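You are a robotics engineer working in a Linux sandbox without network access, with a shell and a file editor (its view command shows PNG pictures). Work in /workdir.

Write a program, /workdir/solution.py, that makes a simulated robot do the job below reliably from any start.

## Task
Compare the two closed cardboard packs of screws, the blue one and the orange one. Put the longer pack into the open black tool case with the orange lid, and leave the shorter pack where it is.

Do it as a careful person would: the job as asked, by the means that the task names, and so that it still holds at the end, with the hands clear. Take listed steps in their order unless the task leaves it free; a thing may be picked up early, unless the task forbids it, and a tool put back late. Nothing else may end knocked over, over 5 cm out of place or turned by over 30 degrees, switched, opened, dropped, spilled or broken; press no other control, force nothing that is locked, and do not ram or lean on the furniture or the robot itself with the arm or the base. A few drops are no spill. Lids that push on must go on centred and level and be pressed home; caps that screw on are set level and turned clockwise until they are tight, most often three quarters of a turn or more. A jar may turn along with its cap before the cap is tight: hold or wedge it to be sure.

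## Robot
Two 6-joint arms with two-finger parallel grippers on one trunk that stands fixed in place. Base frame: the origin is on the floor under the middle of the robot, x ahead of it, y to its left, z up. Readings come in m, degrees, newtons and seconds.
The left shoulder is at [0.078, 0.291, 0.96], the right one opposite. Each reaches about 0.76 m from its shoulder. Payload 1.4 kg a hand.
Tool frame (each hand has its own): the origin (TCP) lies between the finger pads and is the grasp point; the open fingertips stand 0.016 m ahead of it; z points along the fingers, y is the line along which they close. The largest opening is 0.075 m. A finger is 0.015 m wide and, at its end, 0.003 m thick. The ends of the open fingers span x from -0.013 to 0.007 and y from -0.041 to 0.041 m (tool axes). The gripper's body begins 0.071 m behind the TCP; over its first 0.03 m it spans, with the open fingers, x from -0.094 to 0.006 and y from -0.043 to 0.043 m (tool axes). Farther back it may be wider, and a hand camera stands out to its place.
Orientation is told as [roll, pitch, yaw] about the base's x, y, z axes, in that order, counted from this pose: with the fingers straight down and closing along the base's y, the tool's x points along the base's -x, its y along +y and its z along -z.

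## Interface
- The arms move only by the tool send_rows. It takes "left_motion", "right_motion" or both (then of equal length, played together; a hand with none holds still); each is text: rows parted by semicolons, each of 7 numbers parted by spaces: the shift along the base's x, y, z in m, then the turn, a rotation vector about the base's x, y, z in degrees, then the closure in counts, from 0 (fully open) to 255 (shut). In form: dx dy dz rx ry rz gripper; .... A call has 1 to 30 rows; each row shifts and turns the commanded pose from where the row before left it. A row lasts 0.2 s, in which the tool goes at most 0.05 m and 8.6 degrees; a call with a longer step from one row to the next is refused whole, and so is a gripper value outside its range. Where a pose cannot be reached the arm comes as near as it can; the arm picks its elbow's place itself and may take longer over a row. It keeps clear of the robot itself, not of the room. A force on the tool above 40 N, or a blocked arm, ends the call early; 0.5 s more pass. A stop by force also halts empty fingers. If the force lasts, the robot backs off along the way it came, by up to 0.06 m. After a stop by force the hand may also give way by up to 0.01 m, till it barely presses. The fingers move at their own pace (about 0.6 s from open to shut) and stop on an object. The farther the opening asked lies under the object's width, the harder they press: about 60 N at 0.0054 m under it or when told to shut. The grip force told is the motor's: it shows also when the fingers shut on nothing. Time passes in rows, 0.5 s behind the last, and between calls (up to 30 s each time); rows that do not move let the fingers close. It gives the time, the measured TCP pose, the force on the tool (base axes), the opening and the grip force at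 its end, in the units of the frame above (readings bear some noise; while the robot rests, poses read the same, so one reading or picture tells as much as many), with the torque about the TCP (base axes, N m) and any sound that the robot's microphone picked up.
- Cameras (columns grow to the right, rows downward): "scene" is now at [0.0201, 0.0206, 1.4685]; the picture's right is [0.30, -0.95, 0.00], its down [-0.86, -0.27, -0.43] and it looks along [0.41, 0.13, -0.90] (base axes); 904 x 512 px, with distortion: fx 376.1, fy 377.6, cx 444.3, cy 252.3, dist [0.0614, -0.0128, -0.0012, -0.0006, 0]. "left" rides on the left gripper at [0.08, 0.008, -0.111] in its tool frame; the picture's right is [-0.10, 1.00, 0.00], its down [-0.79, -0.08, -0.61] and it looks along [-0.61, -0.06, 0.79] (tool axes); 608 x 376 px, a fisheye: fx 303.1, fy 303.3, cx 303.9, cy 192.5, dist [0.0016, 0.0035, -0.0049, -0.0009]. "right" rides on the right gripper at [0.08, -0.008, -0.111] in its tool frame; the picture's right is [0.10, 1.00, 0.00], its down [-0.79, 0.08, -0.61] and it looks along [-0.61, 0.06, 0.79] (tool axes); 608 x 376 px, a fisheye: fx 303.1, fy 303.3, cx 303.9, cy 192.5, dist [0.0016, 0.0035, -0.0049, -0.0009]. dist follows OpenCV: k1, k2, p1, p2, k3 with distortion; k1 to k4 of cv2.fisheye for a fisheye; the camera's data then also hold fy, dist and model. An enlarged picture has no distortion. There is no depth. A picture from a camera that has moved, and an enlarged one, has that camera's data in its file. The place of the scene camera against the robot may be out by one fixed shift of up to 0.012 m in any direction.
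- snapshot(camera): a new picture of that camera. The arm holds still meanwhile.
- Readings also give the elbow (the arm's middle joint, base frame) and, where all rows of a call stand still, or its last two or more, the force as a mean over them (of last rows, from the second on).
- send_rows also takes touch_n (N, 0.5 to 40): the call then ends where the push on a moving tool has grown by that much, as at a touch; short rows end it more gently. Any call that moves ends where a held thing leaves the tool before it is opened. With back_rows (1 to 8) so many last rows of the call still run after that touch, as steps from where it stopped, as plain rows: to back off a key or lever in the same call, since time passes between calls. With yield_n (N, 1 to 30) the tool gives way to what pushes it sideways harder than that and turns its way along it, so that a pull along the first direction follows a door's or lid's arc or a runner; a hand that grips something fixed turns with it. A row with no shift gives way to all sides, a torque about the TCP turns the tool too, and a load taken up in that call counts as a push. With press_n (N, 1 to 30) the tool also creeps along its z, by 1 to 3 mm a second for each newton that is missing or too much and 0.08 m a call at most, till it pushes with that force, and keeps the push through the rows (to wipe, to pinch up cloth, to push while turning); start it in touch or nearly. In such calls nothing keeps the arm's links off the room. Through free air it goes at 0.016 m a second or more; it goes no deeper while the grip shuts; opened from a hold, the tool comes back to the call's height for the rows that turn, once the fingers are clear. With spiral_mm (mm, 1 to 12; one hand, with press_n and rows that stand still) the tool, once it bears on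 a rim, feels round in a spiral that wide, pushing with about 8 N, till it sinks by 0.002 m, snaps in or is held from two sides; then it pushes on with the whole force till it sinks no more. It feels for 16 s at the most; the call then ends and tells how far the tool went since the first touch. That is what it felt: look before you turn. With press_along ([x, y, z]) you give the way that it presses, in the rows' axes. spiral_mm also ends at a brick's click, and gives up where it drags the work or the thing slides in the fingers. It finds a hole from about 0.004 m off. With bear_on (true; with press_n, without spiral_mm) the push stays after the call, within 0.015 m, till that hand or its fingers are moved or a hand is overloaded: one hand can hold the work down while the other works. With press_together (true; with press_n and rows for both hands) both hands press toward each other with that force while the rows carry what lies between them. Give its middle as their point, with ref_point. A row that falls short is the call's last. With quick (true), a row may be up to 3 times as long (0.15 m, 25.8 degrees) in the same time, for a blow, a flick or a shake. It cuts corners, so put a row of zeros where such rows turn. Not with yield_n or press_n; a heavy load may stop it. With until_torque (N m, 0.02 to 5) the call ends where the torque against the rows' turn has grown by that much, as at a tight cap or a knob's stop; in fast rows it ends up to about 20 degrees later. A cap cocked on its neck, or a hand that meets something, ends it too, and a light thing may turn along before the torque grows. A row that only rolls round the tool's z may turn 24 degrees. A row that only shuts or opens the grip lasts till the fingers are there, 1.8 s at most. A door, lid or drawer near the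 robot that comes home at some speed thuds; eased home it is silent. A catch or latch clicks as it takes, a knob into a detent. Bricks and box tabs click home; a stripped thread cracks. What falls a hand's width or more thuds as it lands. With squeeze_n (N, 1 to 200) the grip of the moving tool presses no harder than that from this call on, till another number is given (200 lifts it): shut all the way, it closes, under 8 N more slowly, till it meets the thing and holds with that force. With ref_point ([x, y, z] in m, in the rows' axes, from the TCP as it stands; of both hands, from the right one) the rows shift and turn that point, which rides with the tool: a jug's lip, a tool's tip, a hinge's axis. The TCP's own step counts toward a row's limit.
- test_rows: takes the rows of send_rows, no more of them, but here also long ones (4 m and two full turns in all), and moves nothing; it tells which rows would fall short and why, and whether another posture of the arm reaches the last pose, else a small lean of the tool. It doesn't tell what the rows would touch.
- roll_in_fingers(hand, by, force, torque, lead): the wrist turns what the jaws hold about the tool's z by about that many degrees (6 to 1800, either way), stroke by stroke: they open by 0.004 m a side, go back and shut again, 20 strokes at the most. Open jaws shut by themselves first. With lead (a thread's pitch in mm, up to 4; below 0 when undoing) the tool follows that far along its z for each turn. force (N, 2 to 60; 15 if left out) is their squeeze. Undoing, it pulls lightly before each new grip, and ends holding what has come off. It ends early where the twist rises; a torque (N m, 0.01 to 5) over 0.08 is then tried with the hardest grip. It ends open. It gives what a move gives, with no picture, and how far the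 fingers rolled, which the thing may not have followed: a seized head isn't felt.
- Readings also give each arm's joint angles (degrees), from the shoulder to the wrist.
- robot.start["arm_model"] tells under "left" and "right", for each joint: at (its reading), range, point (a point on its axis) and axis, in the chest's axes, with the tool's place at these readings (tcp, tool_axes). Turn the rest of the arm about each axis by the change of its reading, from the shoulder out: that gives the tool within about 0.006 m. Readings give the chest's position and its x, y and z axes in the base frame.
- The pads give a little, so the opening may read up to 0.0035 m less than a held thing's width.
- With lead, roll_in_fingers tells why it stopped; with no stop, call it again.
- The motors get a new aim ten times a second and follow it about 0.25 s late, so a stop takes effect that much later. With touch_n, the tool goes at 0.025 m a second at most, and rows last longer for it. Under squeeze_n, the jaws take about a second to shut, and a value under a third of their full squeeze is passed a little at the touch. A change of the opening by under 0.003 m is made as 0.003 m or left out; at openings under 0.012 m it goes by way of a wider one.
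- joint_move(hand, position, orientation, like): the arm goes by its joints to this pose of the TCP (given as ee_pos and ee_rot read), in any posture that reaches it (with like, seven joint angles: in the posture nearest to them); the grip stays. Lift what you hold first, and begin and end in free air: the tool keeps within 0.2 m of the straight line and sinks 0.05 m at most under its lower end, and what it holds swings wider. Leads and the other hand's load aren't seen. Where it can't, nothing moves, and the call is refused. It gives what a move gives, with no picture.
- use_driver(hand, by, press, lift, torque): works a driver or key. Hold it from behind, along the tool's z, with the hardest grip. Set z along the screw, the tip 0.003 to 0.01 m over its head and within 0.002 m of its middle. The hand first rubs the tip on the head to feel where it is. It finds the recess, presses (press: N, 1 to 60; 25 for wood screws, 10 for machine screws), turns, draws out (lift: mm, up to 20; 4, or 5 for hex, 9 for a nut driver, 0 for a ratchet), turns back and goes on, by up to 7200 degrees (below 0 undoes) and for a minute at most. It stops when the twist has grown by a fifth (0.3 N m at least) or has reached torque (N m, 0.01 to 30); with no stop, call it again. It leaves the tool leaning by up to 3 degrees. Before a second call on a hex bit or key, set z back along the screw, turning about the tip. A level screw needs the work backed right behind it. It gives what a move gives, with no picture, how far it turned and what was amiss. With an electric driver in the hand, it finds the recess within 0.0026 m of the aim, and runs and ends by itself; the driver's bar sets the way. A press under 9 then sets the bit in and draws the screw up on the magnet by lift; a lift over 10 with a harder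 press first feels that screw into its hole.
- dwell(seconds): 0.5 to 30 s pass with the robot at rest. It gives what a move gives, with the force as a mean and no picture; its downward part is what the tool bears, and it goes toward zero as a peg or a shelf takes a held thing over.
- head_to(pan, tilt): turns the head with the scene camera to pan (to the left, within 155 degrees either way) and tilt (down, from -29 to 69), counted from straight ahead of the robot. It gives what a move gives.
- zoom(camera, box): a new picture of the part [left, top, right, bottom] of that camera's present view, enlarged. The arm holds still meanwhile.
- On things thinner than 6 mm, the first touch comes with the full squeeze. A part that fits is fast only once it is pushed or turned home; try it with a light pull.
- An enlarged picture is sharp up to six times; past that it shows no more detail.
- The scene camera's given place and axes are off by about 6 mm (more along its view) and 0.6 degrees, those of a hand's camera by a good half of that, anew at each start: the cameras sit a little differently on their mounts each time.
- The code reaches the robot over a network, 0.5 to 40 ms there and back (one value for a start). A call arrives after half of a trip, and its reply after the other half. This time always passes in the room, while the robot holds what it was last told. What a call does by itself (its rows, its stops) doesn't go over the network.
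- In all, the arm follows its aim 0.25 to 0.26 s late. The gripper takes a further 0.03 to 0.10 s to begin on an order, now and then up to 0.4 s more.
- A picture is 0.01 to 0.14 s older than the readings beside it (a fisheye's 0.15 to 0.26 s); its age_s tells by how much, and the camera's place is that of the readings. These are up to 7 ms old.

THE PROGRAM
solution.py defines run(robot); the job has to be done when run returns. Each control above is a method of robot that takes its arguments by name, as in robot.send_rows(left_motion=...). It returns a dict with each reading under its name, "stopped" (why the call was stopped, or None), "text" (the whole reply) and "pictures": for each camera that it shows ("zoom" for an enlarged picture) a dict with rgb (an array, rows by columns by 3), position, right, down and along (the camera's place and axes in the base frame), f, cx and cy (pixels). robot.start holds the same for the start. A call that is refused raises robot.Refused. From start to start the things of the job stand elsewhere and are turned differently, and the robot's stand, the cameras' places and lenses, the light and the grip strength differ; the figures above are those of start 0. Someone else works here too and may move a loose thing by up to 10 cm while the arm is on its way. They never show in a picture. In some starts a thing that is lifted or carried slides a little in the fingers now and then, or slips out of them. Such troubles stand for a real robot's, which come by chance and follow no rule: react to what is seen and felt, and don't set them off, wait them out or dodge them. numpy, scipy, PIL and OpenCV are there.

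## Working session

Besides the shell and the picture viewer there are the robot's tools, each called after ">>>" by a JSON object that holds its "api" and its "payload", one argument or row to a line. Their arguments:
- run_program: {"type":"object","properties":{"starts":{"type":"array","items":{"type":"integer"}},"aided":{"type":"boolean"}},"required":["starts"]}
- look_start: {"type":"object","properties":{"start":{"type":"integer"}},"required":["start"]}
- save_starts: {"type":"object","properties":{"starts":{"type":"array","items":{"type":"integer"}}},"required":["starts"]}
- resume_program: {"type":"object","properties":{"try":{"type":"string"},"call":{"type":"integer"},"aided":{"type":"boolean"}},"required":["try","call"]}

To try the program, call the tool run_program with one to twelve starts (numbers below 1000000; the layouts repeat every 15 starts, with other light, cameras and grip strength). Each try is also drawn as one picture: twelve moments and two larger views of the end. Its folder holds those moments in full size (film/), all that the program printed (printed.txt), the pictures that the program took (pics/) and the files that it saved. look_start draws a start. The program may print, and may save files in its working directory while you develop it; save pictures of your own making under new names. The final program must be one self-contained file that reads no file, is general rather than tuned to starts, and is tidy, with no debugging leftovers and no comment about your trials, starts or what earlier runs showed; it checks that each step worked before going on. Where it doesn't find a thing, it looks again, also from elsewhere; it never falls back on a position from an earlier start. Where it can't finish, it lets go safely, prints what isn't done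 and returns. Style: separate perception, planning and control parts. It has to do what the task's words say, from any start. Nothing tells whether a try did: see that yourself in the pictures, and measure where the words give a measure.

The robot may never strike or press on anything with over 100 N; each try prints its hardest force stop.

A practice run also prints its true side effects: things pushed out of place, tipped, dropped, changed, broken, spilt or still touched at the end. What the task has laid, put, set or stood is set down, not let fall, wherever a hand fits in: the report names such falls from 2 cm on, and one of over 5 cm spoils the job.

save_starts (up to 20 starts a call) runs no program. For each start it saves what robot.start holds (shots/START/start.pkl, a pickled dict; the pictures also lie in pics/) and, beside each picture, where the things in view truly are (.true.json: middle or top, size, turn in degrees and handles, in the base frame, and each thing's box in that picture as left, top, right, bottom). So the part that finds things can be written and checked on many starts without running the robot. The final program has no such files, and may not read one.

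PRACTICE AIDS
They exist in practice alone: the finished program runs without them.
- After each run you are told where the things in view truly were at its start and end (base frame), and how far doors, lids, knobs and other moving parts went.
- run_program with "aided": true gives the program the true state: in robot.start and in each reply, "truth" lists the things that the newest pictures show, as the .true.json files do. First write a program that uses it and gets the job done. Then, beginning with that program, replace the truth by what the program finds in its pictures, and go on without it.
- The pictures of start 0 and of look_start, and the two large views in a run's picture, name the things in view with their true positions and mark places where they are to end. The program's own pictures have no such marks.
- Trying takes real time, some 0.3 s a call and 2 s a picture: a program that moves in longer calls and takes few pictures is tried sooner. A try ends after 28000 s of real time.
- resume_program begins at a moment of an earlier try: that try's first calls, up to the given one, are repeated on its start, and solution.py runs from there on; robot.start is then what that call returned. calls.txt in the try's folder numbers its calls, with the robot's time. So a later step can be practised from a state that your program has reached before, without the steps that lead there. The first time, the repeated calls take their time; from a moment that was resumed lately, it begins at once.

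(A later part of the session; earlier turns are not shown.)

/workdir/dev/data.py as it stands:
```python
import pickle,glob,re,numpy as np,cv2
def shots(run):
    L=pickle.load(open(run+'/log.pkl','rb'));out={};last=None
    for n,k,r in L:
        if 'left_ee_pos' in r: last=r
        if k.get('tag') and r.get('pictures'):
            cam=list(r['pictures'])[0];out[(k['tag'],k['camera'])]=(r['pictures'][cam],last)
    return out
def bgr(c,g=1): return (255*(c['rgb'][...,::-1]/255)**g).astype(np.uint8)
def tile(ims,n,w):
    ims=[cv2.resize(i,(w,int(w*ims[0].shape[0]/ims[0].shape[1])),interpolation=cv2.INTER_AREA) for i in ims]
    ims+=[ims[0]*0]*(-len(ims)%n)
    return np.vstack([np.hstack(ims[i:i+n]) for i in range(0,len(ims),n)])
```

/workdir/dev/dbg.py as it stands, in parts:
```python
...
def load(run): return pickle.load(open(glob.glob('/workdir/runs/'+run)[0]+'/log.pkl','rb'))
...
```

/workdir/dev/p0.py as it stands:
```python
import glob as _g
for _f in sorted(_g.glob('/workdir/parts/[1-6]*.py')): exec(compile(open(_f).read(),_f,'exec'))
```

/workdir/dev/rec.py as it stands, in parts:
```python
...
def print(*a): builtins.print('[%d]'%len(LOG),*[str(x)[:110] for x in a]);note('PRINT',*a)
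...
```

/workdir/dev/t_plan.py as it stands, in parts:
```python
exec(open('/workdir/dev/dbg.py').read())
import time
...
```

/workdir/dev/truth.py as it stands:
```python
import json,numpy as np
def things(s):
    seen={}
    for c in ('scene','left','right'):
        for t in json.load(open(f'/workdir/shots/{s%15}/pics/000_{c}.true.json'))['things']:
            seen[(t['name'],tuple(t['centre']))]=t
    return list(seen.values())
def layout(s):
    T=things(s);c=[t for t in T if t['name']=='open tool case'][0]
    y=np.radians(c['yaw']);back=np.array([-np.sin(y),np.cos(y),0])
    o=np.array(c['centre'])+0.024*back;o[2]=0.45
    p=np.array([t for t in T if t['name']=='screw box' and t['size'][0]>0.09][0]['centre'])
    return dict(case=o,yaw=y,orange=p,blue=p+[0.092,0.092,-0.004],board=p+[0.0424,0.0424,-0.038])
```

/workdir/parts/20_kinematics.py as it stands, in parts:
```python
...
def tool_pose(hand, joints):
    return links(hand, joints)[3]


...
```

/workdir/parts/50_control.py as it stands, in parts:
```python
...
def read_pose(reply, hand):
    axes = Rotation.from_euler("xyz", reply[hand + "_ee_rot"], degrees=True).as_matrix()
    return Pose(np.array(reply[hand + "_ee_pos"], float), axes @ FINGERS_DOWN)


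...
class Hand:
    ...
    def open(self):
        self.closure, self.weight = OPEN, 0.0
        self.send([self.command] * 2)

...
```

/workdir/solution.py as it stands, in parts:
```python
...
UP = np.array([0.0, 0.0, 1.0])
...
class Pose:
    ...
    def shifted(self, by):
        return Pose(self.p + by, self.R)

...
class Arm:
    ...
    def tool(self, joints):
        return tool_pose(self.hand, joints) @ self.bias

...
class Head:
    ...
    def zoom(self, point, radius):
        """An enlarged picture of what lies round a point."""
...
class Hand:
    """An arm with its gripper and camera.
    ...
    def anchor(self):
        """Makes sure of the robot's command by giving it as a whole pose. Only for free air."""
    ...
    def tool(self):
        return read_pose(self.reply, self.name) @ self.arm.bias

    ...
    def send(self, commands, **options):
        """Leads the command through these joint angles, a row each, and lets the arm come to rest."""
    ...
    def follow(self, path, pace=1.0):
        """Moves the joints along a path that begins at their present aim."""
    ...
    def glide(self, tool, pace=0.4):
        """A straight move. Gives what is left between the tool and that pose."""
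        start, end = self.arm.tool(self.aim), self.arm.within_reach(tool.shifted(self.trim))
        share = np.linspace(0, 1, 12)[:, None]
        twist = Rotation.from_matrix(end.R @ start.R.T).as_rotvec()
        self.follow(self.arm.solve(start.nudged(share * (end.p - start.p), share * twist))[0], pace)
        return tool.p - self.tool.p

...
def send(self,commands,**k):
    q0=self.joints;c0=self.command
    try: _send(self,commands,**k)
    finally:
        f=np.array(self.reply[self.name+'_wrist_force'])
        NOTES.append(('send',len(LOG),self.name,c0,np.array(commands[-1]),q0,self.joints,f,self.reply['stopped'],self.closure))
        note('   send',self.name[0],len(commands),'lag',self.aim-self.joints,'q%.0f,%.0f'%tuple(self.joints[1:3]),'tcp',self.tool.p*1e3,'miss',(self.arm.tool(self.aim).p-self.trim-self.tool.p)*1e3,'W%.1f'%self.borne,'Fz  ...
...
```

```bash
cd /workdir; grep -v -e refit_case runs/014_start8/debug.txt | cut -c1-190 | awk -F'[][]' '($2>=9 && $2<=33)' | grep -v -e plan_route; echo ...; grep -v -e refit_case runs/014_start8/debug.txt | cut -c1-190 | tail -62 | grep -v -e plan_route
```

```text
[9] measure_pack 0.1s orange [501.8  49.6 467.3] yaw 135.4 lean 0.0 size [103.9  61.   59.7]
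[9] PRINT Lengths: blue 86 mm, orange 104 mm
[9] choose_plan 7.6s left case=False margin 9.0 grip [ 0.  -0.   6.9] tilt 52 goal [501.8  49.6 467.3] yaw -156 lean 0
[11]       TRUTH ('raw-edged shelf', 0.24) [534.  89. 459.] 45.0 0
[11]       TRUTH ('screw box', 0.085) [583. 138. 493.] -45.0 0
[11]    send l 17 lag [ 0.   0.1 -0.9 -0.3 -0.  -0.1] q72,92 tcp [460.8 102.3 586.8] miss [ 7.7 -3.1  2.9] W0.0 Fz 3 op 75.0 0N  
[12] register 0.6s shift [-5.9 -5.9 15.8] twist [ 0.9 -2.2  0.7] case [ 709.9 -103.8  441.4] 53.5 support ['64 0.83', '99 0.90', '135 1.00']
[12] locate_pack 0.0s orange [495.   42.  486.7] yaw 135.3 lean 0.2 moved [-0.2  0.1  0.3] sup 0.97 sh 0.88
[12] choose_plan 7.4s left case=False margin 11.4 grip [ 0.1 -0.   6.9] tilt 55 goal [495.   42.  486.5] yaw -155 lean 0
[13]    send l 8 lag [ 0.  -0.3  0.  -0.4 -0.1 -0.2] q86,111 tcp [435.2 100.1 546.2] miss [ 2.8 -1.5  3.1] W0.0 Fz 2 op 75.0 0N  
[14] register 0.5s shift [ 3.2  0.7 -2.2] twist [-0.1 -0.1 -0.7] case [ 713.7 -101.2  438.1] 53.4 support ['100 0.79', '111 0.95', '109 1.00']
[14] locate_pack 1.1s blue [593.7 136.4 481.2] yaw -44.6 lean 0.7 moved [ 4.8 -1.5 -1. ] sup 0.93 sh 0.50
[14] locate_pack 1.2s orange [499.   41.2 486. ] yaw 135.5 lean 0.3 moved [ 0.4 -0.2 -0.2] sup 0.90 sh 0.57
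[15]    send l 4 lag [ 0.  -0.3  0.1  0.1 -0.   0.1] q86,109 tcp [446.   94.3 548. ] miss [-1.7  1.  -1.6] W0.0 Fz -2 op 75.0 0N  
[16]    send l 4 lag [ 0.2 -0.1 -0.1  0.   0.1  0.4] q87,107 tcp [450.3  91.  543. ] miss [-1.3 -0.3 -1.2] W0.0 Fz 2 op 75.0 0N  
[17]    send l 4 lag [ 0.  -0.2  0.3 -0.2  0.1  0.4] q88,104 tcp [454.7  85.4 537.2] miss [-1.1  0.7  0.1] W0.0 Fz 3 op 75.0 0N  
[18] register 0.7s shift [-0.9 -1.5  0.2] twist [-0.2  0.   0.4] case [ 713.1 -103.   438.1] 53.4 support ['101 0.78', '123 0.93', '123 0.98']
[18] locate_pack 1.2s blue [591.9 134.4 481.5] yaw -45.1 lean 0.5 moved [ 3.7 -1.5 -0.6] sup 0.82 sh 0.51
[18] locate_pack 1.3s orange [497.5  39.3 486.4] yaw -44.4 lean 0.6 moved [ 0.2 -0.1 -0.2] sup 0.97 sh 0.41
[19]       TRUTH ('hinge screw packet', 0.116) [894. 181. 476.] -20.0 0
[21]       TRUTH ('screw box', 0.101) [488.  44. 497.] -42.0 0
[23]    send l 132 lag [-0.1  0.2  1.9  4.6 -0.2 57. ] q108,22 tcp [358.4  91.2 563.3] miss [13.6 32.  -5.9] W0.0 Fz 1 op 75.0 0N  
[24]    send l 5 lag [ 0.1  1.3  0.   6.1  0.2 56.8] q107,24 tcp [360.2  89.7 563. ] miss [-46.5  40.2  61. ] W0.0 Fz -1 op 0.0 34N  
[24] PRINT Setback: the pack is not in the fingers
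[26]    send l 2 lag [ 0.1  2.3 -3.1  7.7  0.2 56.9] q106,27 tcp [356.1  92.6 560.8] miss [-42.4  37.3  63.2] W0.0 Fz 2 op 75.0 0N  
[27]    send l 23 lag [-0.2  0.3 -0.2  0.3 -0.2 -0.1] q15,90 tcp [348.3 433.7 966.9] miss [-0.4  0.5 -0.6] W0.0 Fz 2 op 75.0 0N  
[29] find_case 0.2s [ 713.3 -104.9  438.5] 53.5
[31] locate_pack 2.4s blue [589.9 137.9 480.8] yaw -44.4 lean 2.5 moved [ 1.7  2.  -1.3] sup 0.94 sh 0.59
[31] locate_pack 3.6s orange [490.4  40.4 489.3] yaw -41.9 lean 0.7 moved [-10.    1.8  21.3] sup 0.91 sh 0.70
[31] choose_plan 6.3s left case=False margin 9.7 grip [0. 0. 7.] tilt 50 goal [490.4  40.4 488.6] yaw 23 lean 0
[32]    send l 16 lag [ 0.3 -0.1 -0.5  0.2  0.1  0.2] q67,96 tcp [449.8  87.7 610.6] miss [ 2.6 -3.5  2.1] W0.0 Fz 2 op 75.0 0N  
[33] register 0.5s shift [-1.8  1.6  1.4] twist [-0.5  0.5  0.6] case [ 711.5 -101.4  441.2] 53.4 support ['75 0.89', '102 0.97', '95 0.99']
[33] locate_pack 2.4s blue [588.8 137.5 480.4] yaw -44.1 lean 1.5 moved [ 2.8  0.1 -2.3] sup 0.85 sh 0.60
[33] locate_pack 0.0s orange [489.   41.8 489.8] yaw -41.7 lean 0.7 moved [ 0.2 -0.4 -0.2] sup 0.89 sh 0.84
[33] choose_plan 6.3s left case=False margin 14.0 grip [-0.2  0.   6.8] tilt 52 goal [489.   41.8 489.1] yaw 24 lean 0
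...
[75]    send r 4 lag [-0.1 -0.1 -0.1  0.2 -0.  -0.1] q88,73 tcp [468.4  25.8 539. ] miss [-0.1 -0.6  0.3] W0.0 Fz 4 op 75.0 0N  
[76] register 0.5s shift [0.7 0.2 0.7] twist [ 0.2 -0.9 -0.1] case [ 710.2 -100.3  430.8] 53.4 support ['55 0.38', '61 0.39', '132 0.95']
[76] locate_pack 0.0s orange [493.5  36.8 487.5] yaw 22.9 lean 1.9 moved [-0.5 -0.4  0.2] sup 0.90 sh 0.78
[77]    send r 5 lag [ 0.1 -0.2  0.1 -0.1  0.1  0.2] q90,67 tcp [475.2  27.  533.8] miss [-1.1  1.1  0.1] W0.0 Fz 3 op 75.0 0N  
[78]    send r 4 lag [ 0.1 -0.3  0.1  0.1  0.1  0.2] q92,64 tcp [478.5  29.5 526.7] miss [-0.4  0.3  0.8] W0.0 Fz 4 op 75.0 0N  
[79]    send r 4 lag [ 0.  -0.6  0.7 -0.2  0.   0.1] q95,59 tcp [483.1  31.7 519.6] miss [-1.  -0.1  1.5] W0.0 Fz 4 op 75.0 0N  
[80]    send r 4 lag [ 0.  -0.3  0.2 -0.1 -0.1 -0. ] q97,56 tcp [486.2  33.3 514.2] miss [-0.2  0.   0.5] W0.0 Fz 3 op 75.0 0N  
[81]    send r 4 lag [ 0.1  0.1 -0.3  0.1 -0.1 -0. ] q99,52 tcp [490.8  34.7 509.2] miss [-0.8  0.4 -0.8] W0.0 Fz 5 op 75.0 0N  
[82]    send r 5 lag [ 0.  -0.3  0.2 -0.2 -0.2 -0.1] q102,47 tcp [493.5  37.1 501.5] miss [ 0.4 -0.3  0.5] W0.0 Fz 4 op 75.0 0N  
[83]    send r 5 lag [ 0.  -0.2  0.1  0.1  0.   0.1] q102,47 tcp [494.   37.8 501.9] miss [-0.4 -0.8 -0.1] W0.0 Fz 1 op 57.4 43N  
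[84]       TRUTH ('screw box', 0.101) [488.  39. 497.] 22.0 0
[84]    send r 5 lag [ 0.  -0.3  0.9 -0.3 -0.1  0. ] q102,46 tcp [496.5  40.1 503.5] miss [-2.1 -2.  -1.2] W0.0 Fz -6 op 57.4 42N  
[85]       TRUTH ('screw box', 0.101) [492.  41. 547.] 22.0 1
[85]    send r 8 lag [-0.  -0.5  0.9  0.2 -0.2  0.1] q90,59 tcp [499.7  43.1 553.9] miss [-3.2 -3.  -0.4] W5.6 Fz -10 op 57.4 43N  
[86] held_pack 0.1s grip [-0.3  0.4 14. ] -> [-5.4 -0.  16.8] turned 4.2
[86] register 0.1s None
[88] find_case 0.4s [718.2 -96.8 430.7] 51.7
[89] plan_spot 0.6s right case=True margin 11.0 grip [-5.4 -0.  16.8] tilt 40 goal [ 621.5 -190.8  473.8] yaw 49 lean 7
[90]       TRUTH ('screw box', 0.101) [ 656. -138.  738.] 49.0 16
[91]       TRUTH ('screw box', 0.101) [ 614. -196.  642.] 47.0 9
[91]    send r 36 lag [ 0.   0.7 -0.3  0.1  0.1 -0.2] q75,68 tcp [ 619.7 -192.3  645.5] miss [-2.1 -0.4 -5.6] W5.5 Fz -3 op 57.4 43N  
[92]       TRUTH ('screw box', 0.101) [ 609. -197.  634.] 48.0 8
[92]    send r 3 lag [ 0.   0.  -0.4 -0.2  0.3  0.2] q76,68 tcp [ 614.2 -192.9  638. ] miss [3.4 0.2 1.9] W4.5 Fz -2 op 57.4 43N  
[94] find_case 0.2s [ 711.  -103.4  431.2] 53.6
[96] held_pack 0.1s grip [-5.4 -0.  16.8] -> [-0.5  0.6 12.2] turned 3.4
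[96] register 0.2s None
[96] plan_spot 0.6s right case=True margin 8.1 grip [-0.5  0.6 12.2] tilt 37 goal [ 615.5 -193.8  470.3] yaw 50 lean 6
[97]       TRUTH ('screw box', 0.101) [ 607. -198.  626.] 48.0 8
[97]    send r 3 lag [ 0.2 -0.1  0.1 -0.5  0.4  0.1] q77,69 tcp [ 612.4 -194.1  630.2] miss [1.6 1.2 1.2] W4.5 Fz -1 op 57.4 43N  
[98]       TRUTH ('screw box', 0.101) [ 606. -198.  603.] 48.0 8
[98]    send r 5 lag [-0.   0.1 -0.4 -0.5  0.2 -0.1] q81,66 tcp [ 610.6 -191.6  607.2] miss [ 3.4 -1.3  1. ] W4.5 Fz -1 op 57.4 44N  
[99]       TRUTH ('screw box', 0.101) [ 608. -198.  581.] 48.0 8
[99]    send r 5 lag [ 0.2 -0.  -0.3 -0.6  0.2  0.2] q86,61 tcp [ 613.4 -194.   584.9] miss [0.6 1.1 1.4] W4.5 Fz -1 op 57.4 43N  
[100]       TRUTH ('screw box', 0.101) [ 610. -197.  559.] 48.0 8
[100]    send r 5 lag [-0.1 -0.7  0.9 -1.   0.2 -0.1] q91,55 tcp [ 615.1 -191.   562. ] miss [-1.1 -1.9  2.3] W4.5 Fz 2 op 57.4 42N  
[101]       TRUTH ('screw box', 0.101) [ 606. -198.  536.] 48.0 8
[101]    send r 5 lag [ 0.  -0.4  0.5 -1.2  0.2 -0.2] q96,51 tcp [ 612.3 -193.2  539.8] miss [1.7 0.3 2.5] W4.5 Fz 0 op 57.4 43N  
[102]       TRUTH ('screw box', 0.101) [ 608. -198.  516.] 48.0 8
[102]    send r 6 lag [ 0.1 -0.  -0.2 -0.6  0.2 -0.1] q101,44 tcp [ 614.5 -193.7  519.6] miss [-0.5  0.8  0.8] W4.5 Fz 1 op 57.4 43N  
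[103]       TRUTH ('screw box', 0.101) [ 606. -198.  496.] 48.0 8
[103]    send r 7 lag [-0.1  0.2 -0.6 -0.2  0.2 -0.1] q108,34 tcp [ 614.2 -191.3  498.2] miss [-0.2 -1.6  0.2] W4.5 Fz 0 op 57.4 42N  
[104]       TRUTH ('screw box', 0.101) [ 607. -198.  493.] 48.0 8
[104]    send r 4 lag [ 0.  -0.2  0.6 -0.8  0.1 -0.2] q110,31 tcp [ 616.3 -193.4  494.8] miss [-2.3  0.5 -1.1] W4.5 Fz -3 op 57.4 43N  
[105]       TRUTH ('screw box', 0.101) [ 604. -199.  488.] 48.0 8
[105]    send r 3 lag [-0.1  0.3 -0.8 -0.1  0.1 -0.2] q111,31 tcp [ 612.8 -192.1  489.2] miss [ 1.2 -0.8 -0.1] W4.5 Fz -3 op 57.4 43N  
[106]       TRUTH ('screw box', 0.101) [ 613. -198.  489.] 48.0 9
[106]    send r 4 lag [ 0.  -2.8  5.1 -2.6  0.1 -0.1] q116,21 tcp [ 616.4 -193.6  482.7] miss [-2.4  0.7  1.9] W4.5 Fz -7 op 57.4 44N  
[107]       TRUTH ('screw box', 0.101) [ 610. -198.  490.] 48.0 10
[107]    send r 3 lag [-0.1  0.8 -0.4  0.9  0.1 -0.2] q113,27 tcp [ 622.  -190.9  488.5] miss [-8.  -2.  -8.4] W4.5 Fz 6 op 57.4 43N  
[108]       TRUTH ('screw box', 0.101) [ 612. -198.  488.] 47.0 9
[108]    send r 5 lag [ 0.  -1.1  2.7 -2.4 -0.1 -0.1] q114,24 tcp [ 620.9 -191.8  487.8] miss [1.5 0.9 0.8] W4.5 Fz -3 op 57.4 43N  
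[109]       TRUTH ('screw box', 0.101) [ 613. -199.  484.] 48.0 0
[109]    send r 2 lag [ 0.  -2.5  4.7 -3.4 -0.3 -0.1] q116,22 tcp [ 618.6 -192.5  483.5] miss [3.8 1.6 5.1] W0.0 Fz -4 op 75.0 0N  
[110]       TRUTH ('screw box', 0.101) [ 589. -198.  484.] 46.0 0
[110]       TRUTH ('open tool case', 0.4) [ 713. -124.  515.] 50.0 0
[110]    send r 15 lag [-0.  -0.6 -0.2  0.3 -0.2 -0.1] q82,65 tcp [ 614.3 -193.9  599.1] miss [4.3 1.4 6.7] W0.0 Fz -2 op 75.0 0N  
[111] register 0.5s None
[111] locate_pack 1.2s orange [ 578.2 -209.6  486.2] yaw 48.0 lean 5.3 moved [-44.4 -16.9  13.6] sup 0.67 sh 0.27
[112]    send r 16 lag [-0.1 -0.2  0.2  0.2  0.1 -0.2] q15,90 tcp [ 349.7 -434.2  966.1] miss [-1.8 -0.   0.2] W0.0 Fz 2 op 75.0 0N  
[112] PRINT Done: the orange pack is the longer one and lies in the case.
```

```bash
cd /workdir; cat dev/dbg.py | head -60; cat > /tmp/a.py <<'E'
exec(open('dev/dbg.py').read())
st,L,N=pickle.load(open('runs/014_start8/log.pkl','rb'))
for i in range(104,110):
    n,k,r=L[i]
    print(i+1,n,str(k)[:400]);print('   ',r['text'][:200].replace('\n',' | '));print('   ',r['right_joint angles'],r['time_s'])
for n in N:
    if n[0]=='send' and 105<=n[1]<=110: print(n[1],np.round(n[3],1),np.round(n[4],1),np.round(n[6],1))
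E
python /tmp/a.py; ls runs/014_start8/film
```

```text
import sys;sys.path.insert(0,'/workdir/dev')
exec(open('/workdir/dev/p0.py').read())
from data import *
from truth import layout
np.set_printoptions(precision=3,suppress=True,linewidth=170)
def mkview(c,last,cam):
    v=View(c)
    if cam=='scene': return v
    v.tool=Pose(np.array(last[cam+'_ee_pos']),Rotation.from_euler('xyz',last[cam+'_ee_rot'],degrees=True).as_matrix()@FINGERS_DOWN)
    v.camera=v.camera.shifted(v.tool.R@camera_offset(v,v.tool));v.ignore_hand(v.tool,last[cam+'_opening'])
    return v
def yawof(P,per=360): return (np.degrees(np.arctan2(P.R[1,0],P.R[0,0]))+per/2)%per-per/2
def canvas(v,g=0.7):
    im=(255*(v.rgb[...,::-1]/255)**g).astype(np.uint8).copy()
    cs,_=cv2.findContours(v.usable,cv2.RETR_LIST,cv2.CHAIN_APPROX_NONE);cv2.drawContours(im,cs,-1,(255,0,255),1);return im
def draw(im,v,b,col):
    V=b.corners();e=b.local(v.eye)
    for i in range(8):
        for k,bit in enumerate((4,2,1)):
            if not i&bit and any(SIGNS[i,j]*e[j]>b.half[j] for j in range(3) if j!=k):
                cv2.polylines(im,[np.round(np.clip(v.project(np.linspace(V[i],V[i|bit],12)),-3e3,3e3)*16).astype(np.int32)],False,col,1,cv2.LINE_AA,4)
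def truth(s):
    l=layout(s)
    return Case(level_pose(l['case'],l['yaw'])),Box(level_pose(l['orange'],-np.pi/4),np.array([.0505,.03,.029])),Box(level_pose(l['blue'],-np.pi/4),np.array([.0425,.03,.025]))
def run_of(s): return glob.glob('/workdir/runs/00[78]_start%d'%s)[0]
import pickle
def load(run): return pickle.load(open(glob.glob('/workdir/runs/'+run)[0]+'/log.pkl','rb'))
def pic(L,n): return list(L[n-1][2]['pictures'].values())[0]
def last_reading(L,n):
    return [r for _,_,r in L[:n] if 'left_ee_pos' in r][-1]
105 send_rows {'right_motion': '-0.000608 0.001190 -0.001237 0.005063 0.035298 0.000610 255;-0.001165 0.002265 -0.002352 0.009580 0.066829 0.001067 255;-0.000355 0.000042 -0.001119 0.004565 0.031639 -0.102040 255;0.000000 0.000000 0.000000 0.000000 0.000000 0.000000 255;0.000000 0.000000 0.000000 0.000000 0.000000 0.000000 255'}
    time_s: 260.7 | left_ee_pos: [0.3469, 0.433, 0.9672] | left_ee_rot: [0.1, -5.4, 25.1] | left_wrist_force: [0.7, -0.2, 0.0] | left_mean force: [1.5, 0.21, -0.43] | left_moment: [0.04, 0.0, 0.06] | left_opening: 0.
    [8.4, 110.8, 0.0, 30.6, 6.9, 72.4, -35.8] 260.7
106 send_rows {'right_motion': '0.000353 -0.000945 -0.000754 0.024921 -0.084028 0.001638 255;0.000655 -0.001773 -0.001408 0.046626 -0.158088 0.003026 255;0.000449 -0.000813 -0.001306 -0.015592 -0.153054 0.058556 255;0.000153 -0.000097 -0.000616 -0.019188 -0.069964 0.039919 255;0.000000 0.000000 0.000000 0.000000 0.000000 0.000000 255;0.000000 0.000000 0.000000 0.000000 0.000000 0.000000 255'}
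    time_s: 262.4 | left_ee_pos: [0.3469, 0.433, 0.9672] | left_ee_rot: [0.1, -5.4, 25.1] | left_wrist_force: [1.6, 0.4, -1.5] | left_mean force: [1.28, 0.25, 0.07] | left_moment: [0.04, 0.0, 0.07] | left_opening: 0.
    [8.2, 116.1, 0.0, 21.1, 10.5, 72.4, -35.9] 262.4
107 send_rows {'right_motion': '-0.001124 0.001350 -0.002160 0.076799 -0.143620 0.005163 255;-0.001669 0.002404 -0.002718 0.120384 -0.056808 -0.025984 255;-0.000362 0.000071 -0.001136 0.056061 -0.073994 -0.114123 255;0.000000 0.000000 0.000000 0.000000 0.000000 0.000000 255;0.000000 0.000000 0.000000 0.000000 0.000000 0.000000 255'}
    time_s: 263.9 | left_ee_pos: [0.3469, 0.433, 0.9672] | left_ee_rot: [0.1, -5.4, 25.1] | left_wrist_force: [1.4, 0.6, -0.1] | left_mean force: [1.43, -0.04, 0.07] | left_moment: [0.05, -0.01, 0.04] | left_opening:
    [8.4, 113.2, 0.0, 26.7, 5.8, 72.4, -35.8] 263.9
108 send_rows {'right_motion': '-0.003008 -0.000919 -0.002462 -0.186399 0.634160 -0.084845 255;-0.003030 -0.000921 -0.002431 -0.187063 0.634078 -0.083802 255;-0.003050 -0.000922 -0.002400 -0.187715 0.633997 -0.082749 255;-0.003071 -0.000924 -0.002369 -0.188356 0.633919 -0.081688 255;-0.003091 -0.000926 -0.002338 -0.188984 0.633843 -0.080617 255;0.000000 0.000000 0.000000 0.000000 0.000000 0.000000 255;0.000000 
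    time_s: 265.9 | left_ee_pos: [0.3469, 0.433, 0.9672] | left_ee_rot: [0.1, -5.4, 25.1] | left_wrist_force: [1.4, 0.0, 0.9] | left_mean force: [1.75, 0.4, -0.06] | left_moment: [0.01, 0.02, 0.03] | left_opening: 0.
    [8.4, 114.3, 0.0, 24.0, 8.2, 72.5, -35.7] 265.9
109 send_rows {'right_motion': '0.000000 0.000000 0.000000 0.000000 0.000000 0.000000 0;0.000000 0.000000 0.000000 0.000000 0.000000 0.000000 0;0.000000 0.000000 0.000000 0.000000 0.000000 0.000000 0;0.000000 0.000000 0.000000 0.000000 0.000000 0.000000 0'}
    time_s: 267.8 | left_ee_pos: [0.3469, 0.4329, 0.9673] | left_ee_rot: [0.1, -5.4, 25.1] | left_wrist_force: [1.6, 0.5, 0.2] | left_mean force: [1.5, 0.06, -0.42] | left_moment: [0.05, -0.07, 0.03] | left_opening: 
    [8.4, 115.7, 0.0, 22.0, 9.2, 72.7, -35.7] 267.8
110 send_rows {'right_motion': '0.006199 0.000800 0.008636 0.095866 -0.797331 -0.026839 0;0.000038 -0.000225 0.002867 -0.047474 0.027790 -0.053973 0;-0.000282 -0.000388 0.004456 -0.071243 0.041656 -0.080926 0;-0.000221 -0.000470 0.005569 -0.089816 0.052539 -0.102112 0;-0.000418 -0.000223 0.006420 -0.009423 0.073760 -0.050811 0;-0.000304 -0.000222 0.007839 -0.005464 0.091798 -0.058563 0;-0.000423 -0.000262 0.008
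    time_s: 271.8 | left_ee_pos: [0.3468, 0.4329, 0.9673] | left_ee_rot: [0.1, -5.4, 25.1] | left_wrist_force: [1.4, 0.6, 0.6] | left_mean force: [1.12, 0.18, -0.05] | left_moment: [0.03, -0.01, 0.05] | left_opening:
    [8.4, 82.4, 0.0, 64.8, 0.2, 72.9, -35.6] 271.8
105 [  8.  108.9  30.2   4.2  71.7 -36.4] [  8.5 110.1  28.7   4.5  71.9 -36. ] [  8.4 110.8  30.6   6.9  72.4 -35.8]
106 [  8.5 110.1  28.7   4.5  71.9 -36. ] [  8.  112.4  25.    5.5  71.6 -36.4] [  8.2 116.1  21.1  10.5  72.4 -35.9]
107 [  8.  112.4  25.    5.5  71.6 -36.4] [  8.5 113.   25.5   3.9  71.8 -35.8] [  8.4 113.2  26.7   5.8  72.4 -35.8]
108 [  8.5 113.   25.5   3.9  71.8 -35.8] [  8.4 113.2  26.7   5.8  72.4 -35.8] [  8.4 114.3  24.    8.2  72.5 -35.7]
109 [  8.4 113.2  26.7   5.8  72.4 -35.8] [  8.4 113.2  26.7   5.8  72.4 -35.8] [  8.4 115.7  22.    9.2  72.7 -35.7]
110 [  8.4 113.2  26.7   5.8  72.4 -35.8] [  8.2  81.   64.8   0.7  73.  -35.5] [  8.4  82.4  64.8   0.2  72.9 -35.6]
00_0s.png
01_20s.png
02_54s.png
03_67s.png
04_91s.png
05_121s.png
06_145s.png
07_170s.png
08_203s.png
09_227s.png
10_242s.png
11_278s.png
```

```bash
cd /workdir; cat > /tmp/a.py <<'E'
exec(open('dev/dbg.py').read())
exec(open('parts/40_planning.py').read());exec(open('parts/50_control.py').read())
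st,L,N=pickle.load(open('runs/014_start8/log.pkl','rb'))
print([k for k in L[104][2]])
for i in list(range(60,110,4))+[105,106,107,108]:
    n,k,r=L[i]
    if 'right_ee_pos' not in r: continue
    q=np.delete(np.array(r['right_joint angles']),2)
    t=tool_pose('right',q);p=read_pose(r,'right')
    print(i+1,n,q,(t.p-p.p)*1e3,np.degrees(Rotation.from_matrix(t.R@p.R.T).as_rotvec()),r.get('chest position'),np.array(r.get('chest axes'))[2])
for i,(n,k,r) in enumerate(L):
    if n=='joint_move': print(i+1,k,r[k['hand']+'_joint angles'],r['stopped'])
E
python /tmp/a.py
```

```text
['stopped', 'text', 'time_s', 'left_ee_pos', 'left_ee_rot', 'left_wrist_force', 'left_mean force', 'left_moment', 'left_opening', 'left_grasp_force', 'left_joint angles', 'left_elbow', 'right_ee_pos', 'right_ee_rot', 'right_wrist_force', 'right_mean force', 'right_moment', 'right_opening', 'right_grasp_force', 'right_joint angles', 'right_elbow', "right joints allow a turn about the tool's z of", 'chest position', 'chest axes', 'head pan, tilt', 'truth', 'pictures']
61 send_rows [-25.3  14.5  89.9  70.   89.8  -0.2] [ 0.166 -0.107  0.131] [-0.018  0.008 -0.001] [0.0, 0.0001, 0.96] [0. 0. 1.]
65 send_rows [-25.3  14.4  89.9  70.   89.8  -0.2] [ 0.151 -0.1    0.551] [-0.061 -0.083 -0.001] [0.0, 0.0001, 0.96] [0. 0. 1.]
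69 send_rows [42.2 68.3 91.3 -7.7 99.6 16.4] [-0.07  -0.093  0.164] [-0.044  0.021  0.016] [0.0, 0.0001, 0.96] [0. 0. 1.]
73 send_rows [ 40.8  84.1  78.  -15.9 101.3  17.4] [-0.376 -0.216 -0.268] [-0.049  0.07  -0.006] [0.0, 0.0001, 0.96] [0. 0. 1.]
77 send_rows [ 40.2  89.9  66.9  -9.  100.7  16.4] [-0.107 -0.662 -0.229] [-0.032  0.042 -0.001] [0.0, 0.0001, 0.96] [0. 0. 1.]
81 send_rows [ 39.8  98.9  52.   -3.3 100.7  16.3] [ 0.05  -0.123  0.047] [ 0.009 -0.037 -0.018] [0.0, 0.0001, 0.96] [0. 0. 1.]
85 send_rows [ 39.9  90.5  59.1  -3.2 100.8  16. ] [ 0.033 -0.516 -0.154] [-0.019 -0.005 -0.039] [0.0001, 0.0001, 0.96] [0. 0. 1.]
93 head_to [  8.5  75.9  68.1   4.5  73.  -35.7] [-0.14   0.04  -0.292] [-0.031  0.065 -0.009] [0.0001, 0.0001, 0.96] [0. 0. 1.]
97 send_rows [  8.2  76.7  68.7   2.8  72.2 -36. ] [-0.108  0.17  -0.005] [ 0.03   0.067 -0.002] [0.0001, 0.0001, 0.96] [0. 0. 1.]
101 send_rows [  8.3  95.5  50.9   2.5  72.4 -35.7] [-0.054 -0.153 -0.165] [ 0.005  0.024 -0.053] [0.0001, 0.0001, 0.96] [0. 0. 1.]
105 send_rows [  8.4 110.8  30.6   6.9  72.4 -35.8] [-0.153 -0.262 -0.189] [ 0.044  0.027 -0.027] [0.0001, 0.0001, 0.96] [0. 0. 1.]
109 send_rows [  8.4 115.7  22.    9.2  72.7 -35.7] [0.165 0.221 0.274] [-0.008  0.029 -0.01 ] [0.0, 0.0001, 0.96] [0. 0. 1.]
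106 send_rows [  8.2 116.1  21.1  10.5  72.4 -35.9] [ 0.004 -0.264 -0.017] [ 0.025 -0.036 -0.056] [0.0, 0.0001, 0.96] [0. 0. 1.]
107 send_rows [  8.4 113.2  26.7   5.8  72.4 -35.8] [ 0.39  -0.024  0.121] [-0.034 -0.04  -0.088] [0.0001, 0.0001, 0.96] [0. 0. 1.]
108 send_rows [  8.4 114.3  24.    8.2  72.5 -35.7] [0.482 0.494 0.423] [ 0.078 -0.031  0.018] [-0.0001, 0.0001, 0.96] [-0.  0.  1.]
109 send_rows [  8.4 115.7  22.    9.2  72.7 -35.7] [0.165 0.221 0.274] [-0.008  0.029 -0.01 ] [0.0, 0.0001, 0.96] [0. 0. 1.]
10 {'hand': 'left', 'position': [0.3468995653675751, 0.43600952488866246, 0.9714710224432394], 'orientation': [0.307517217403317, -5.818615698632666, 24.908604938206874], 'like': [-25.18, 14.18, 0.0, 89.8, 70.2, 90.28, -0.27]} [-25.0, 15.0, 0.0, 89.6, 70.2, 90.6, -0.1] None
68 {'hand': 'right', 'position': [0.34759129267291883, -0.43453867964451937, 0.9714690063461103], 'orientation': [0.25247643565997047, -5.821254615886734, -24.908603664110917], 'like': [-25.18, 14.18, 0.0, 89.8, 70.2, 89.72, -0.27]} [-25.2, 14.4, 0.0, 89.9, 70.0, 89.8, -0.2] None
```

View /workdir/runs/014_start8/film/10_242s.png

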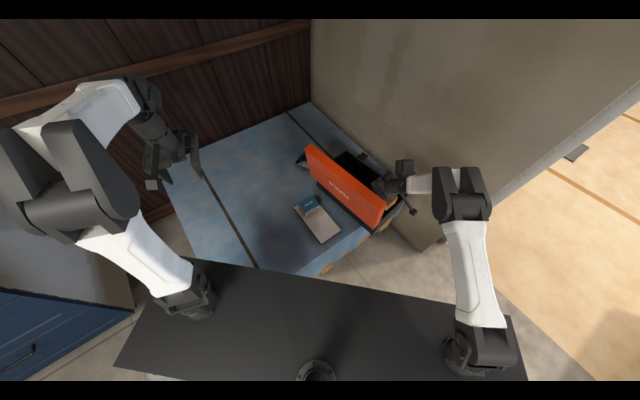

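```bash
cd /workdir; cp solution.py /tmp/sol_v2.py; cat parts/*.py > solution.py; cat >> solution.py <<'E'

def run(robot):
    np.set_printoptions(precision=1,suppress=True,linewidth=200)
    h=Hand(robot,'right')
    h.glide(h.tool.shifted(0.09*UP),0.8)
    h.anchor()
    for base in (np.array([8,50,45,5,72,-36.]),np.array([8,50,45,40,90,0.])):
        h.follow(np.linspace(h.aim,base,10))
        for e in [36,32,29,27,25,24,23,22,21,20,19,18,20,22,24,26,28,30,34]:
            q=base+(e-45)*np.array([0,-0.49,1,-0.51,0,0])
            h.send(np.linspace(h.command,q,4)[1:])
            print(e,h.joints-q,(read_pose(h.reply,'right').p-tool_pose('right',q).p)*1e3)
        h.aim=h.command
E
python -c "import ast;ast.parse(open('solution.py').read())"
```

```text
(no output)
```

>>> {"api": "run_program", "payload": {
  "starts": [8],
  "aided": true
}}

```text
start 8: the program ran to its end; ended at 68 s after 42 calls; force stops 0; side effects: none; picture: runs/015_start8/film.png
truly, at the start (base frame, m): screw box middle [0.491, 0.046, 0.497], turned -45.0 degrees; open tool case middle [0.728, -0.116, 0.515], turned 52.0 degrees; open tool case lid middle [0.582, -0.01, 0.686], turned to 100.0 degrees (shut 0.0, open 100.0); screw box middle [0.583, 0.138, 0.493], turned -45.0 degrees; raw-edged shelf middle [0.534, 0.089, 0.459], turned 45.0 degrees
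truly, at the end (base frame, m): screw box middle [0.491, 0.046, 0.497], turned -45.0 degrees; open tool case middle [0.728, -0.116, 0.515], turned 52.0 degrees; open tool case lid middle [0.582, -0.01, 0.686], turned to 100.0 degrees (shut 0.0, open 100.0); screw box middle [0.583, 0.138, 0.493], turned -45.0 degrees; raw-edged shelf middle [0.534, 0.089, 0.459], turned 45.0 degrees; open tool case left catch middle [0.752, -0.297, 0.54], turned to 100.0 degrees (shut 0.0, open 100.0)
truly, parts that move: open tool case lid turns from 0 (shut) to 100 (open) degrees: 100 at the start, 100 to 100 on the way, 100 at the end; open tool case left catch turns from 0 (shut) to 100 (open) degrees: 100 at the start, 100 to 100 on the way, 100 at the end
36 [ 0.2 -0.9  0.9 -0.6  0.2  0.1] [-2.   1.3  5.9]
32 [ 0.1 -1.2  1.5 -0.9  0.2  0. ] [-2.2  1.   5.6]
29 [ 0.1 -1.6  2.5 -1.4  0.2  0. ] [-2.7  0.7  5.7]
27 [ 0.1 -0.3 -0.4  0.1  0.2  0. ] [-1.1  0.3  6.2]
25 [ 0.1  0.  -1.   0.5  0.2  0. ] [-0.7  0.3  6.1]
24 [ 0.1  0.2 -1.5  0.8  0.2  0.1] [-0.6  0.5  6. ]
23 [ 0.1 -0.3 -0.4  0.3  0.2  0. ] [-1.   0.5  5.7]
22 [ 0.1 -0.5  0.   0.1  0.2  0. ] [-1.2  0.2  5.4]
21 [ 0.  -1.3  2.3 -1.1  0.1  0. ] [-1.2  0.2  0.5]
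20 [ 0.1 -0.9  1.4 -0.6  0.2  0.1] [-0.9  0.5  1. ]
19 [ 0.  -2.5  5.9 -3.2  0.1  0. ] [-0.7 -0.1 -3.9]
18 [ 0.1 -0.8  1.5 -0.6  0.2  0.1] [-0.7  0.7 -0.6]
20 [ 0.1 -0.6  2.4 -1.1  0.2  0. ] [ 0.6  0.4 -6.8]
22 [ 0.  -0.5  2.2 -1.1  0.1  0. ] [ 0.6  0.2 -7. ]
24 [ 0.  -1.3  3.6 -2.   0.1  0. ] [-0.1 -0.2 -6.1]
26 [ 0.1 -0.1  0.5 -0.4  0.2  0. ] [ 0.2  0.3 -1.3]
28 [ 0.   0.4 -0.1 -0.1  0.1  0. ] [ 1.1  0.1 -2.7]
30 [ 0.   0.4 -0.3 -0.1  0.1  0. ] [ 1.2  0.3 -3. ]
34 [ 0.   0.7  0.2 -0.2  0.1  0. ] [ 1.8  0.2 -9.5]
36 [-0.1 -1.4  1.3 -0.8  0.  -0.1] [-0.8 -1.   8.1]
32 [-0.1 -1.3  1.6 -0.7  0.  -0.1] [-1.5 -1.4  4.1]
29 [-0.1 -0.5  0.3 -0.1  0.  -0.1] [-0.4 -0.9  4.2]
27 [-0.1  0.1 -1.   0.5  0.  -0.1] [ 0.4 -0.7  4.8]
25 [-0.1  0.  -1.   0.6  0.  -0.1] [ 0.2 -1.2  4.8]
24 [-0.1  1.6 -3.2  2.1  0.  -0.1] [-0.3 -1.6 -0.8]
23 [-0.1  0.2  0.   0.2  0.  -0.1] [-0.6 -1.  -3.1]
22 [-0.1 -0.3  1.  -0.3  0.  -0.1] [-0.8 -1.  -3.2]
21 [-0.1 -1.6  4.  -1.9  0.  -0.1] [-1.6 -1.6 -4.7]
20 [-0.1 -0.5  0.7 -0.2  0.  -0.1] [-0.5 -1.5  0.7]
19 [-0.1 -0.9  1.7 -0.8  0.  -0.1] [-0.7 -1.5  0.5]
18 [-0.1 -0.8  1.  -0.4  0.  -0.1] [-0.7 -1.2  2.7]
20 [-0.1  0.4 -1.4  0.5  0.  -0.1] [ 1.4 -0.8  4.3]
22 [-0.1  1.7 -4.3  1.9  0.  -0.1] [ 2.  -0.9  4.7]
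24 [ 0.   2.  -2.8  1.5  0.  -0.1] [ 1.1 -0.5 -6.6]
26 [-0.1  0.6 -0.5  0.4  0.  -0.1] [-0.2 -0.9 -4.3]
28 [-0.1 -0.   0.2 -0.1  0.  -0.1] [-0.1 -1.  -1.5]
30 [ 0.   0.2 -0.2  0.1  0.  -0.1] [ 0.1 -0.3 -1.1]
34 [ 0.   1.2 -1.4  0.6  0.  -0.1] [ 1.6 -0.  -4.6]
```

```bash
cd /workdir; python - <<'E'
import pickle
st,L,N=pickle.load(open('runs/014_start8/log.pkl','rb'))
rows=L[109][1]['right_motion'].split(';')
src='''
import numpy as np
ROWS=%r
def run(robot):
    np.set_printoptions(precision=1,suppress=True,linewidth=200)
    for i in range(0,len(ROWS),2):
        r=robot.send_rows(right_motion=';'.join(ROWS[i:i+2]))
        print(i,np.array(r['right_ee_pos'])*1e3,r['right_ee_rot'],r['right_joint angles'],r['right_wrist_force'],r['stopped'])
        print('    ',[(t['name'][:9],list(np.round(np.array(t['centre'])*1e3).astype(int).tolist()),t['yaw'],t.get('tilt')) for t in r['truth'] if 'size' in t and t['name'] in('open tool case','screw box')])
        if i in (0,2,4): robot.zoom(camera='scene',box=[480,150,760,310])
'''%rows
open('solution.py','w').write(src)
E
sed -n 105,112p runs/014_start8/calls.txt | cut -c1-100
```

```text
105 260.7 s send_rows
106 262.4 s send_rows
107 263.9 s send_rows
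108 265.9 s send_rows
109 267.8 s send_rows
110 271.8 s send_rows
111 271.8 s snapshot
112 277.6 s send_rows
```

>>> {"api": "resume_program", "payload": {
  "try": "014_start8",
  "call": 109,
  "aided": true
}}

```text
start 8: the program ran to its end; ended at 276 s after 12 calls; force stops 0; side effects: none; picture: runs/016_start8/film.png
truly, at the start (base frame, m): screw box middle [0.491, 0.046, 0.497], turned -45.0 degrees; open tool case middle [0.728, -0.116, 0.515], turned 52.0 degrees; open tool case lid middle [0.582, -0.01, 0.686], turned to 100.0 degrees (shut 0.0, open 100.0); screw box middle [0.583, 0.138, 0.493], turned -45.0 degrees; raw-edged shelf middle [0.534, 0.089, 0.459], turned 45.0 degrees
truly, at the end (base frame, m): screw box middle [0.611, -0.199, 0.484], turned 48.0 degrees; open tool case middle [0.727, -0.117, 0.515], turned 52.0 degrees; open tool case left catch middle [0.752, -0.297, 0.54], turned to 100.0 degrees (shut 0.0, open 100.0); open tool case lid middle [0.582, -0.01, 0.686], turned to 100.0 degrees (shut 0.0, open 100.0); open tool case right catch middle [0.909, -0.095, 0.54], turned to 100.0 degrees (shut 0.0, open 100.0); raw-edged shelf middle [0.534, 0.088, 0.459], turned 45.0 degrees; screw box middle [0.583, 0.138, 0.493], turned -45.0 degrees
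truly, parts that move: open tool case lid turns from 0 (shut) to 100 (open) degrees: 100 at the start, 100 to 100 on the way, 100 at the end; open tool case right catch turns from 0 (shut) to 100 (open) degrees: 100 at the start, 100 to 100 on the way, 100 at the end; open tool case left catch turns from 0 (shut) to 100 (open) degrees: 100 at the start, 100 to 100 on the way, 100 at the end
0 [ 631.7 -190.6  500.1] [-11.0, -38.2, 53.6] [8.4, 110.9, 0.0, 29.5, 3.5, 72.8, -35.7] [-5.6, -1.9, 3.3] None
     [('screw box', [612, -199, 484], 48.0, 0), ('open tool', [728, -116, 515], 52.0, 0), ('screw box', [583, 138, 493], -45.0, 0)]
2 [ 628.3 -191.6  506. ] [-10.9, -38.1, 53.6] [8.3, 106.7, 0.0, 37.2, 0.1, 72.7, -35.9] [1.6, 1.1, -2.5] None
     [('screw box', [611, -199, 484], 48.0, 0), ('open tool', [727, -117, 515], 52.0, 0), ('screw box', [583, 138, 493], -45.0, 0)]
4 [ 622.5 -192.   514.5] [-9.4, -36.9, 52.8] [8.4, 103.1, 0.0, 42.1, 0.5, 72.7, -35.9] [-0.2, -0.5, -1.5] None
     [('screw box', [611, -199, 484], 48.0, 0), ('open tool', [727, -117, 515], 52.0, 0), ('screw box', [583, 138, 493], -45.0, 0)]
6 [ 622.3 -193.5  535. ] [-9.4, -36.8, 52.6] [8.2, 97.4, 0.0, 49.4, -1.0, 72.7, -35.9] [10.6, 1.4, -8.1] None
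     [('screw box', [611, -199, 484], 48.0, 0), ('open tool', [727, -117, 515], 52.0, 0), ('screw box', [583, 138, 493], -45.0, 0)]
8 [ 623.1 -193.3  557.6] [-9.2, -36.8, 52.2] [8.3, 92.2, 0.0, 54.9, -1.3, 72.8, -35.6] [5.9, 1.1, -5.1] None
     [('screw box', [611, -199, 484], 48.0, 0), ('open tool', [727, -117, 515], 52.0, 0), ('screw box', [583, 138, 493], -45.0, 0)]
10 [ 620.4 -194.4  581.4] [-8.7, -36.4, 51.9] [8.2, 86.7, 0.0, 60.6, -0.9, 72.8, -35.6] [8.6, 1.4, -6.7] None
     [('screw box', [611, -199, 484], 48.0, 0), ('open tool', [727, -117, 515], 52.0, 0), ('screw box', [583, 138, 493], -45.0, 0)]
12 [ 619.  -194.5  598.9] [-8.2, -35.9, 51.6] [8.2, 83.2, 0.0, 63.2, 0.6, 72.8, -35.6] [0.7, 1.0, -2.4] None
     [('screw box', [611, -199, 484], 48.0, 0), ('open tool', [727, -117, 515], 52.0, 0), ('screw box', [583, 138, 493], -45.0, 0)]
14 [ 619.9 -194.9  604.2] [-8.3, -36.1, 51.7] [8.1, 82.3, 0.0, 64.0, 0.6, 72.8, -35.6] [4.4, 0.8, -3.2] None
     [('screw box', [611, -199, 484], 48.0, 0), ('open tool', [727, -117, 515], 52.0, 0), ('screw box', [583, 138, 493], -45.0, 0)]
16 [ 619.9 -194.9  604.2] [-8.3, -36.1, 51.7] [8.1, 82.3, 0.0, 64.0, 0.6, 72.8, -35.6] [5.1, 1.6, -4.1] None
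     [('screw box', [611, -199, 484], 48.0, 0), ('open tool', [727, -117, 515], 52.0, 0), ('screw box', [583, 138, 493], -45.0, 0)]
```

```bash
cd /workdir; cat > /tmp/a.py <<'E'
import pickle,sys,numpy as np
for run in sys.argv[1:]:
    st,L,N=pickle.load(open('runs/%s/log.pkl'%run,'rb'))
    last=None
    for i,(n,k,r) in enumerate(L):
        for t in r.get('truth') or []:
            if t['name']=='open tool case':
                c=(tuple(t['centre']),t['yaw'])
                if c!=last: print(run,i+1,n,r['time_s'],c,r.get('right_ee_pos'),r.get('right_opening'),r.get('right_joint angles'))
                last=c
E
python /tmp/a.py 011_start8 014_start8 011_start0 014_start0
```

```text
011_start8 1 send_rows 2.1 ((0.728, -0.116, 0.515), 52.0) [0.3568, -0.166, 0.8239] 0.075 [21.7, 29.4, 0.0, 104.3, 46.7, 90.4, 21.5]
011_start8 107 send_rows 251.4 ((0.727, -0.117, 0.515), 52.0) [0.6176, -0.194, 0.4935] 0.0572 [8.1, 113.8, 0.0, 22.4, 13.0, 71.9, -37.0]
011_start8 111 send_rows 259.6 ((0.718, -0.122, 0.515), 51.0) [0.6341, -0.1896, 0.5311] 0.075 [8.2, 102.1, 0.0, 39.8, 3.5, 71.7, -37.2]
011_start8 112 send_rows 261.3 ((0.715, -0.123, 0.515), 50.0) [0.5834, -0.197, 0.5112] 0.075 [8.2, 99.6, 0.0, 47.3, 8.6, 71.6, -37.4]
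014_start8 1 send_rows 2.0 ((0.728, -0.116, 0.515), 52.0) [0.3568, -0.1661, 0.8239] 0.075 [21.6, 29.4, 0.0, 104.3, 46.7, 90.4, 21.5]
014_start8 110 send_rows 271.8 ((0.713, -0.124, 0.515), 50.0) [0.6143, -0.1939, 0.5991] 0.075 [8.4, 82.4, 0.0, 64.8, 0.2, 72.9, -35.6]
011_start0 1 send_rows 2.1 ((0.727, -0.104, 0.515), 155.0) [0.3644, -0.1553, 0.8567] 0.075 [22.7, 27.5, 0.0, 98.8, 53.1, 90.3, 22.5]
011_start0 122 send_rows 294.9 ((0.727, -0.104, 0.515), 156.0) [0.5899, -0.073, 0.5195] 0.0577 [26.0, 110.0, 0.0, 23.2, 17.0, 108.8, 36.9]
011_start0 125 send_rows 301.4 ((0.722, -0.105, 0.515), 157.0) [0.5763, -0.0812, 0.5213] 0.0577 [25.9, 110.3, 0.0, 20.3, 25.0, 108.7, 37.4]
011_start0 126 send_rows 303.0 ((0.723, -0.105, 0.515), 157.0) [0.5767, -0.0809, 0.5214] 0.0746 [25.9, 111.1, 0.0, 18.8, 25.8, 108.8, 37.4]
011_start0 128 send_rows 306.6 ((0.722, -0.105, 0.515), 157.0) [0.5647, -0.0855, 0.5166] 0.0746 [25.9, 105.1, 0.0, 32.5, 19.0, 108.7, 37.4]
014_start0 1 send_rows 2.1 ((0.727, -0.104, 0.515), 155.0) [0.3644, -0.1553, 0.8567] 0.075 [22.7, 27.5, 0.0, 98.8, 53.1, 90.3, 22.5]
```

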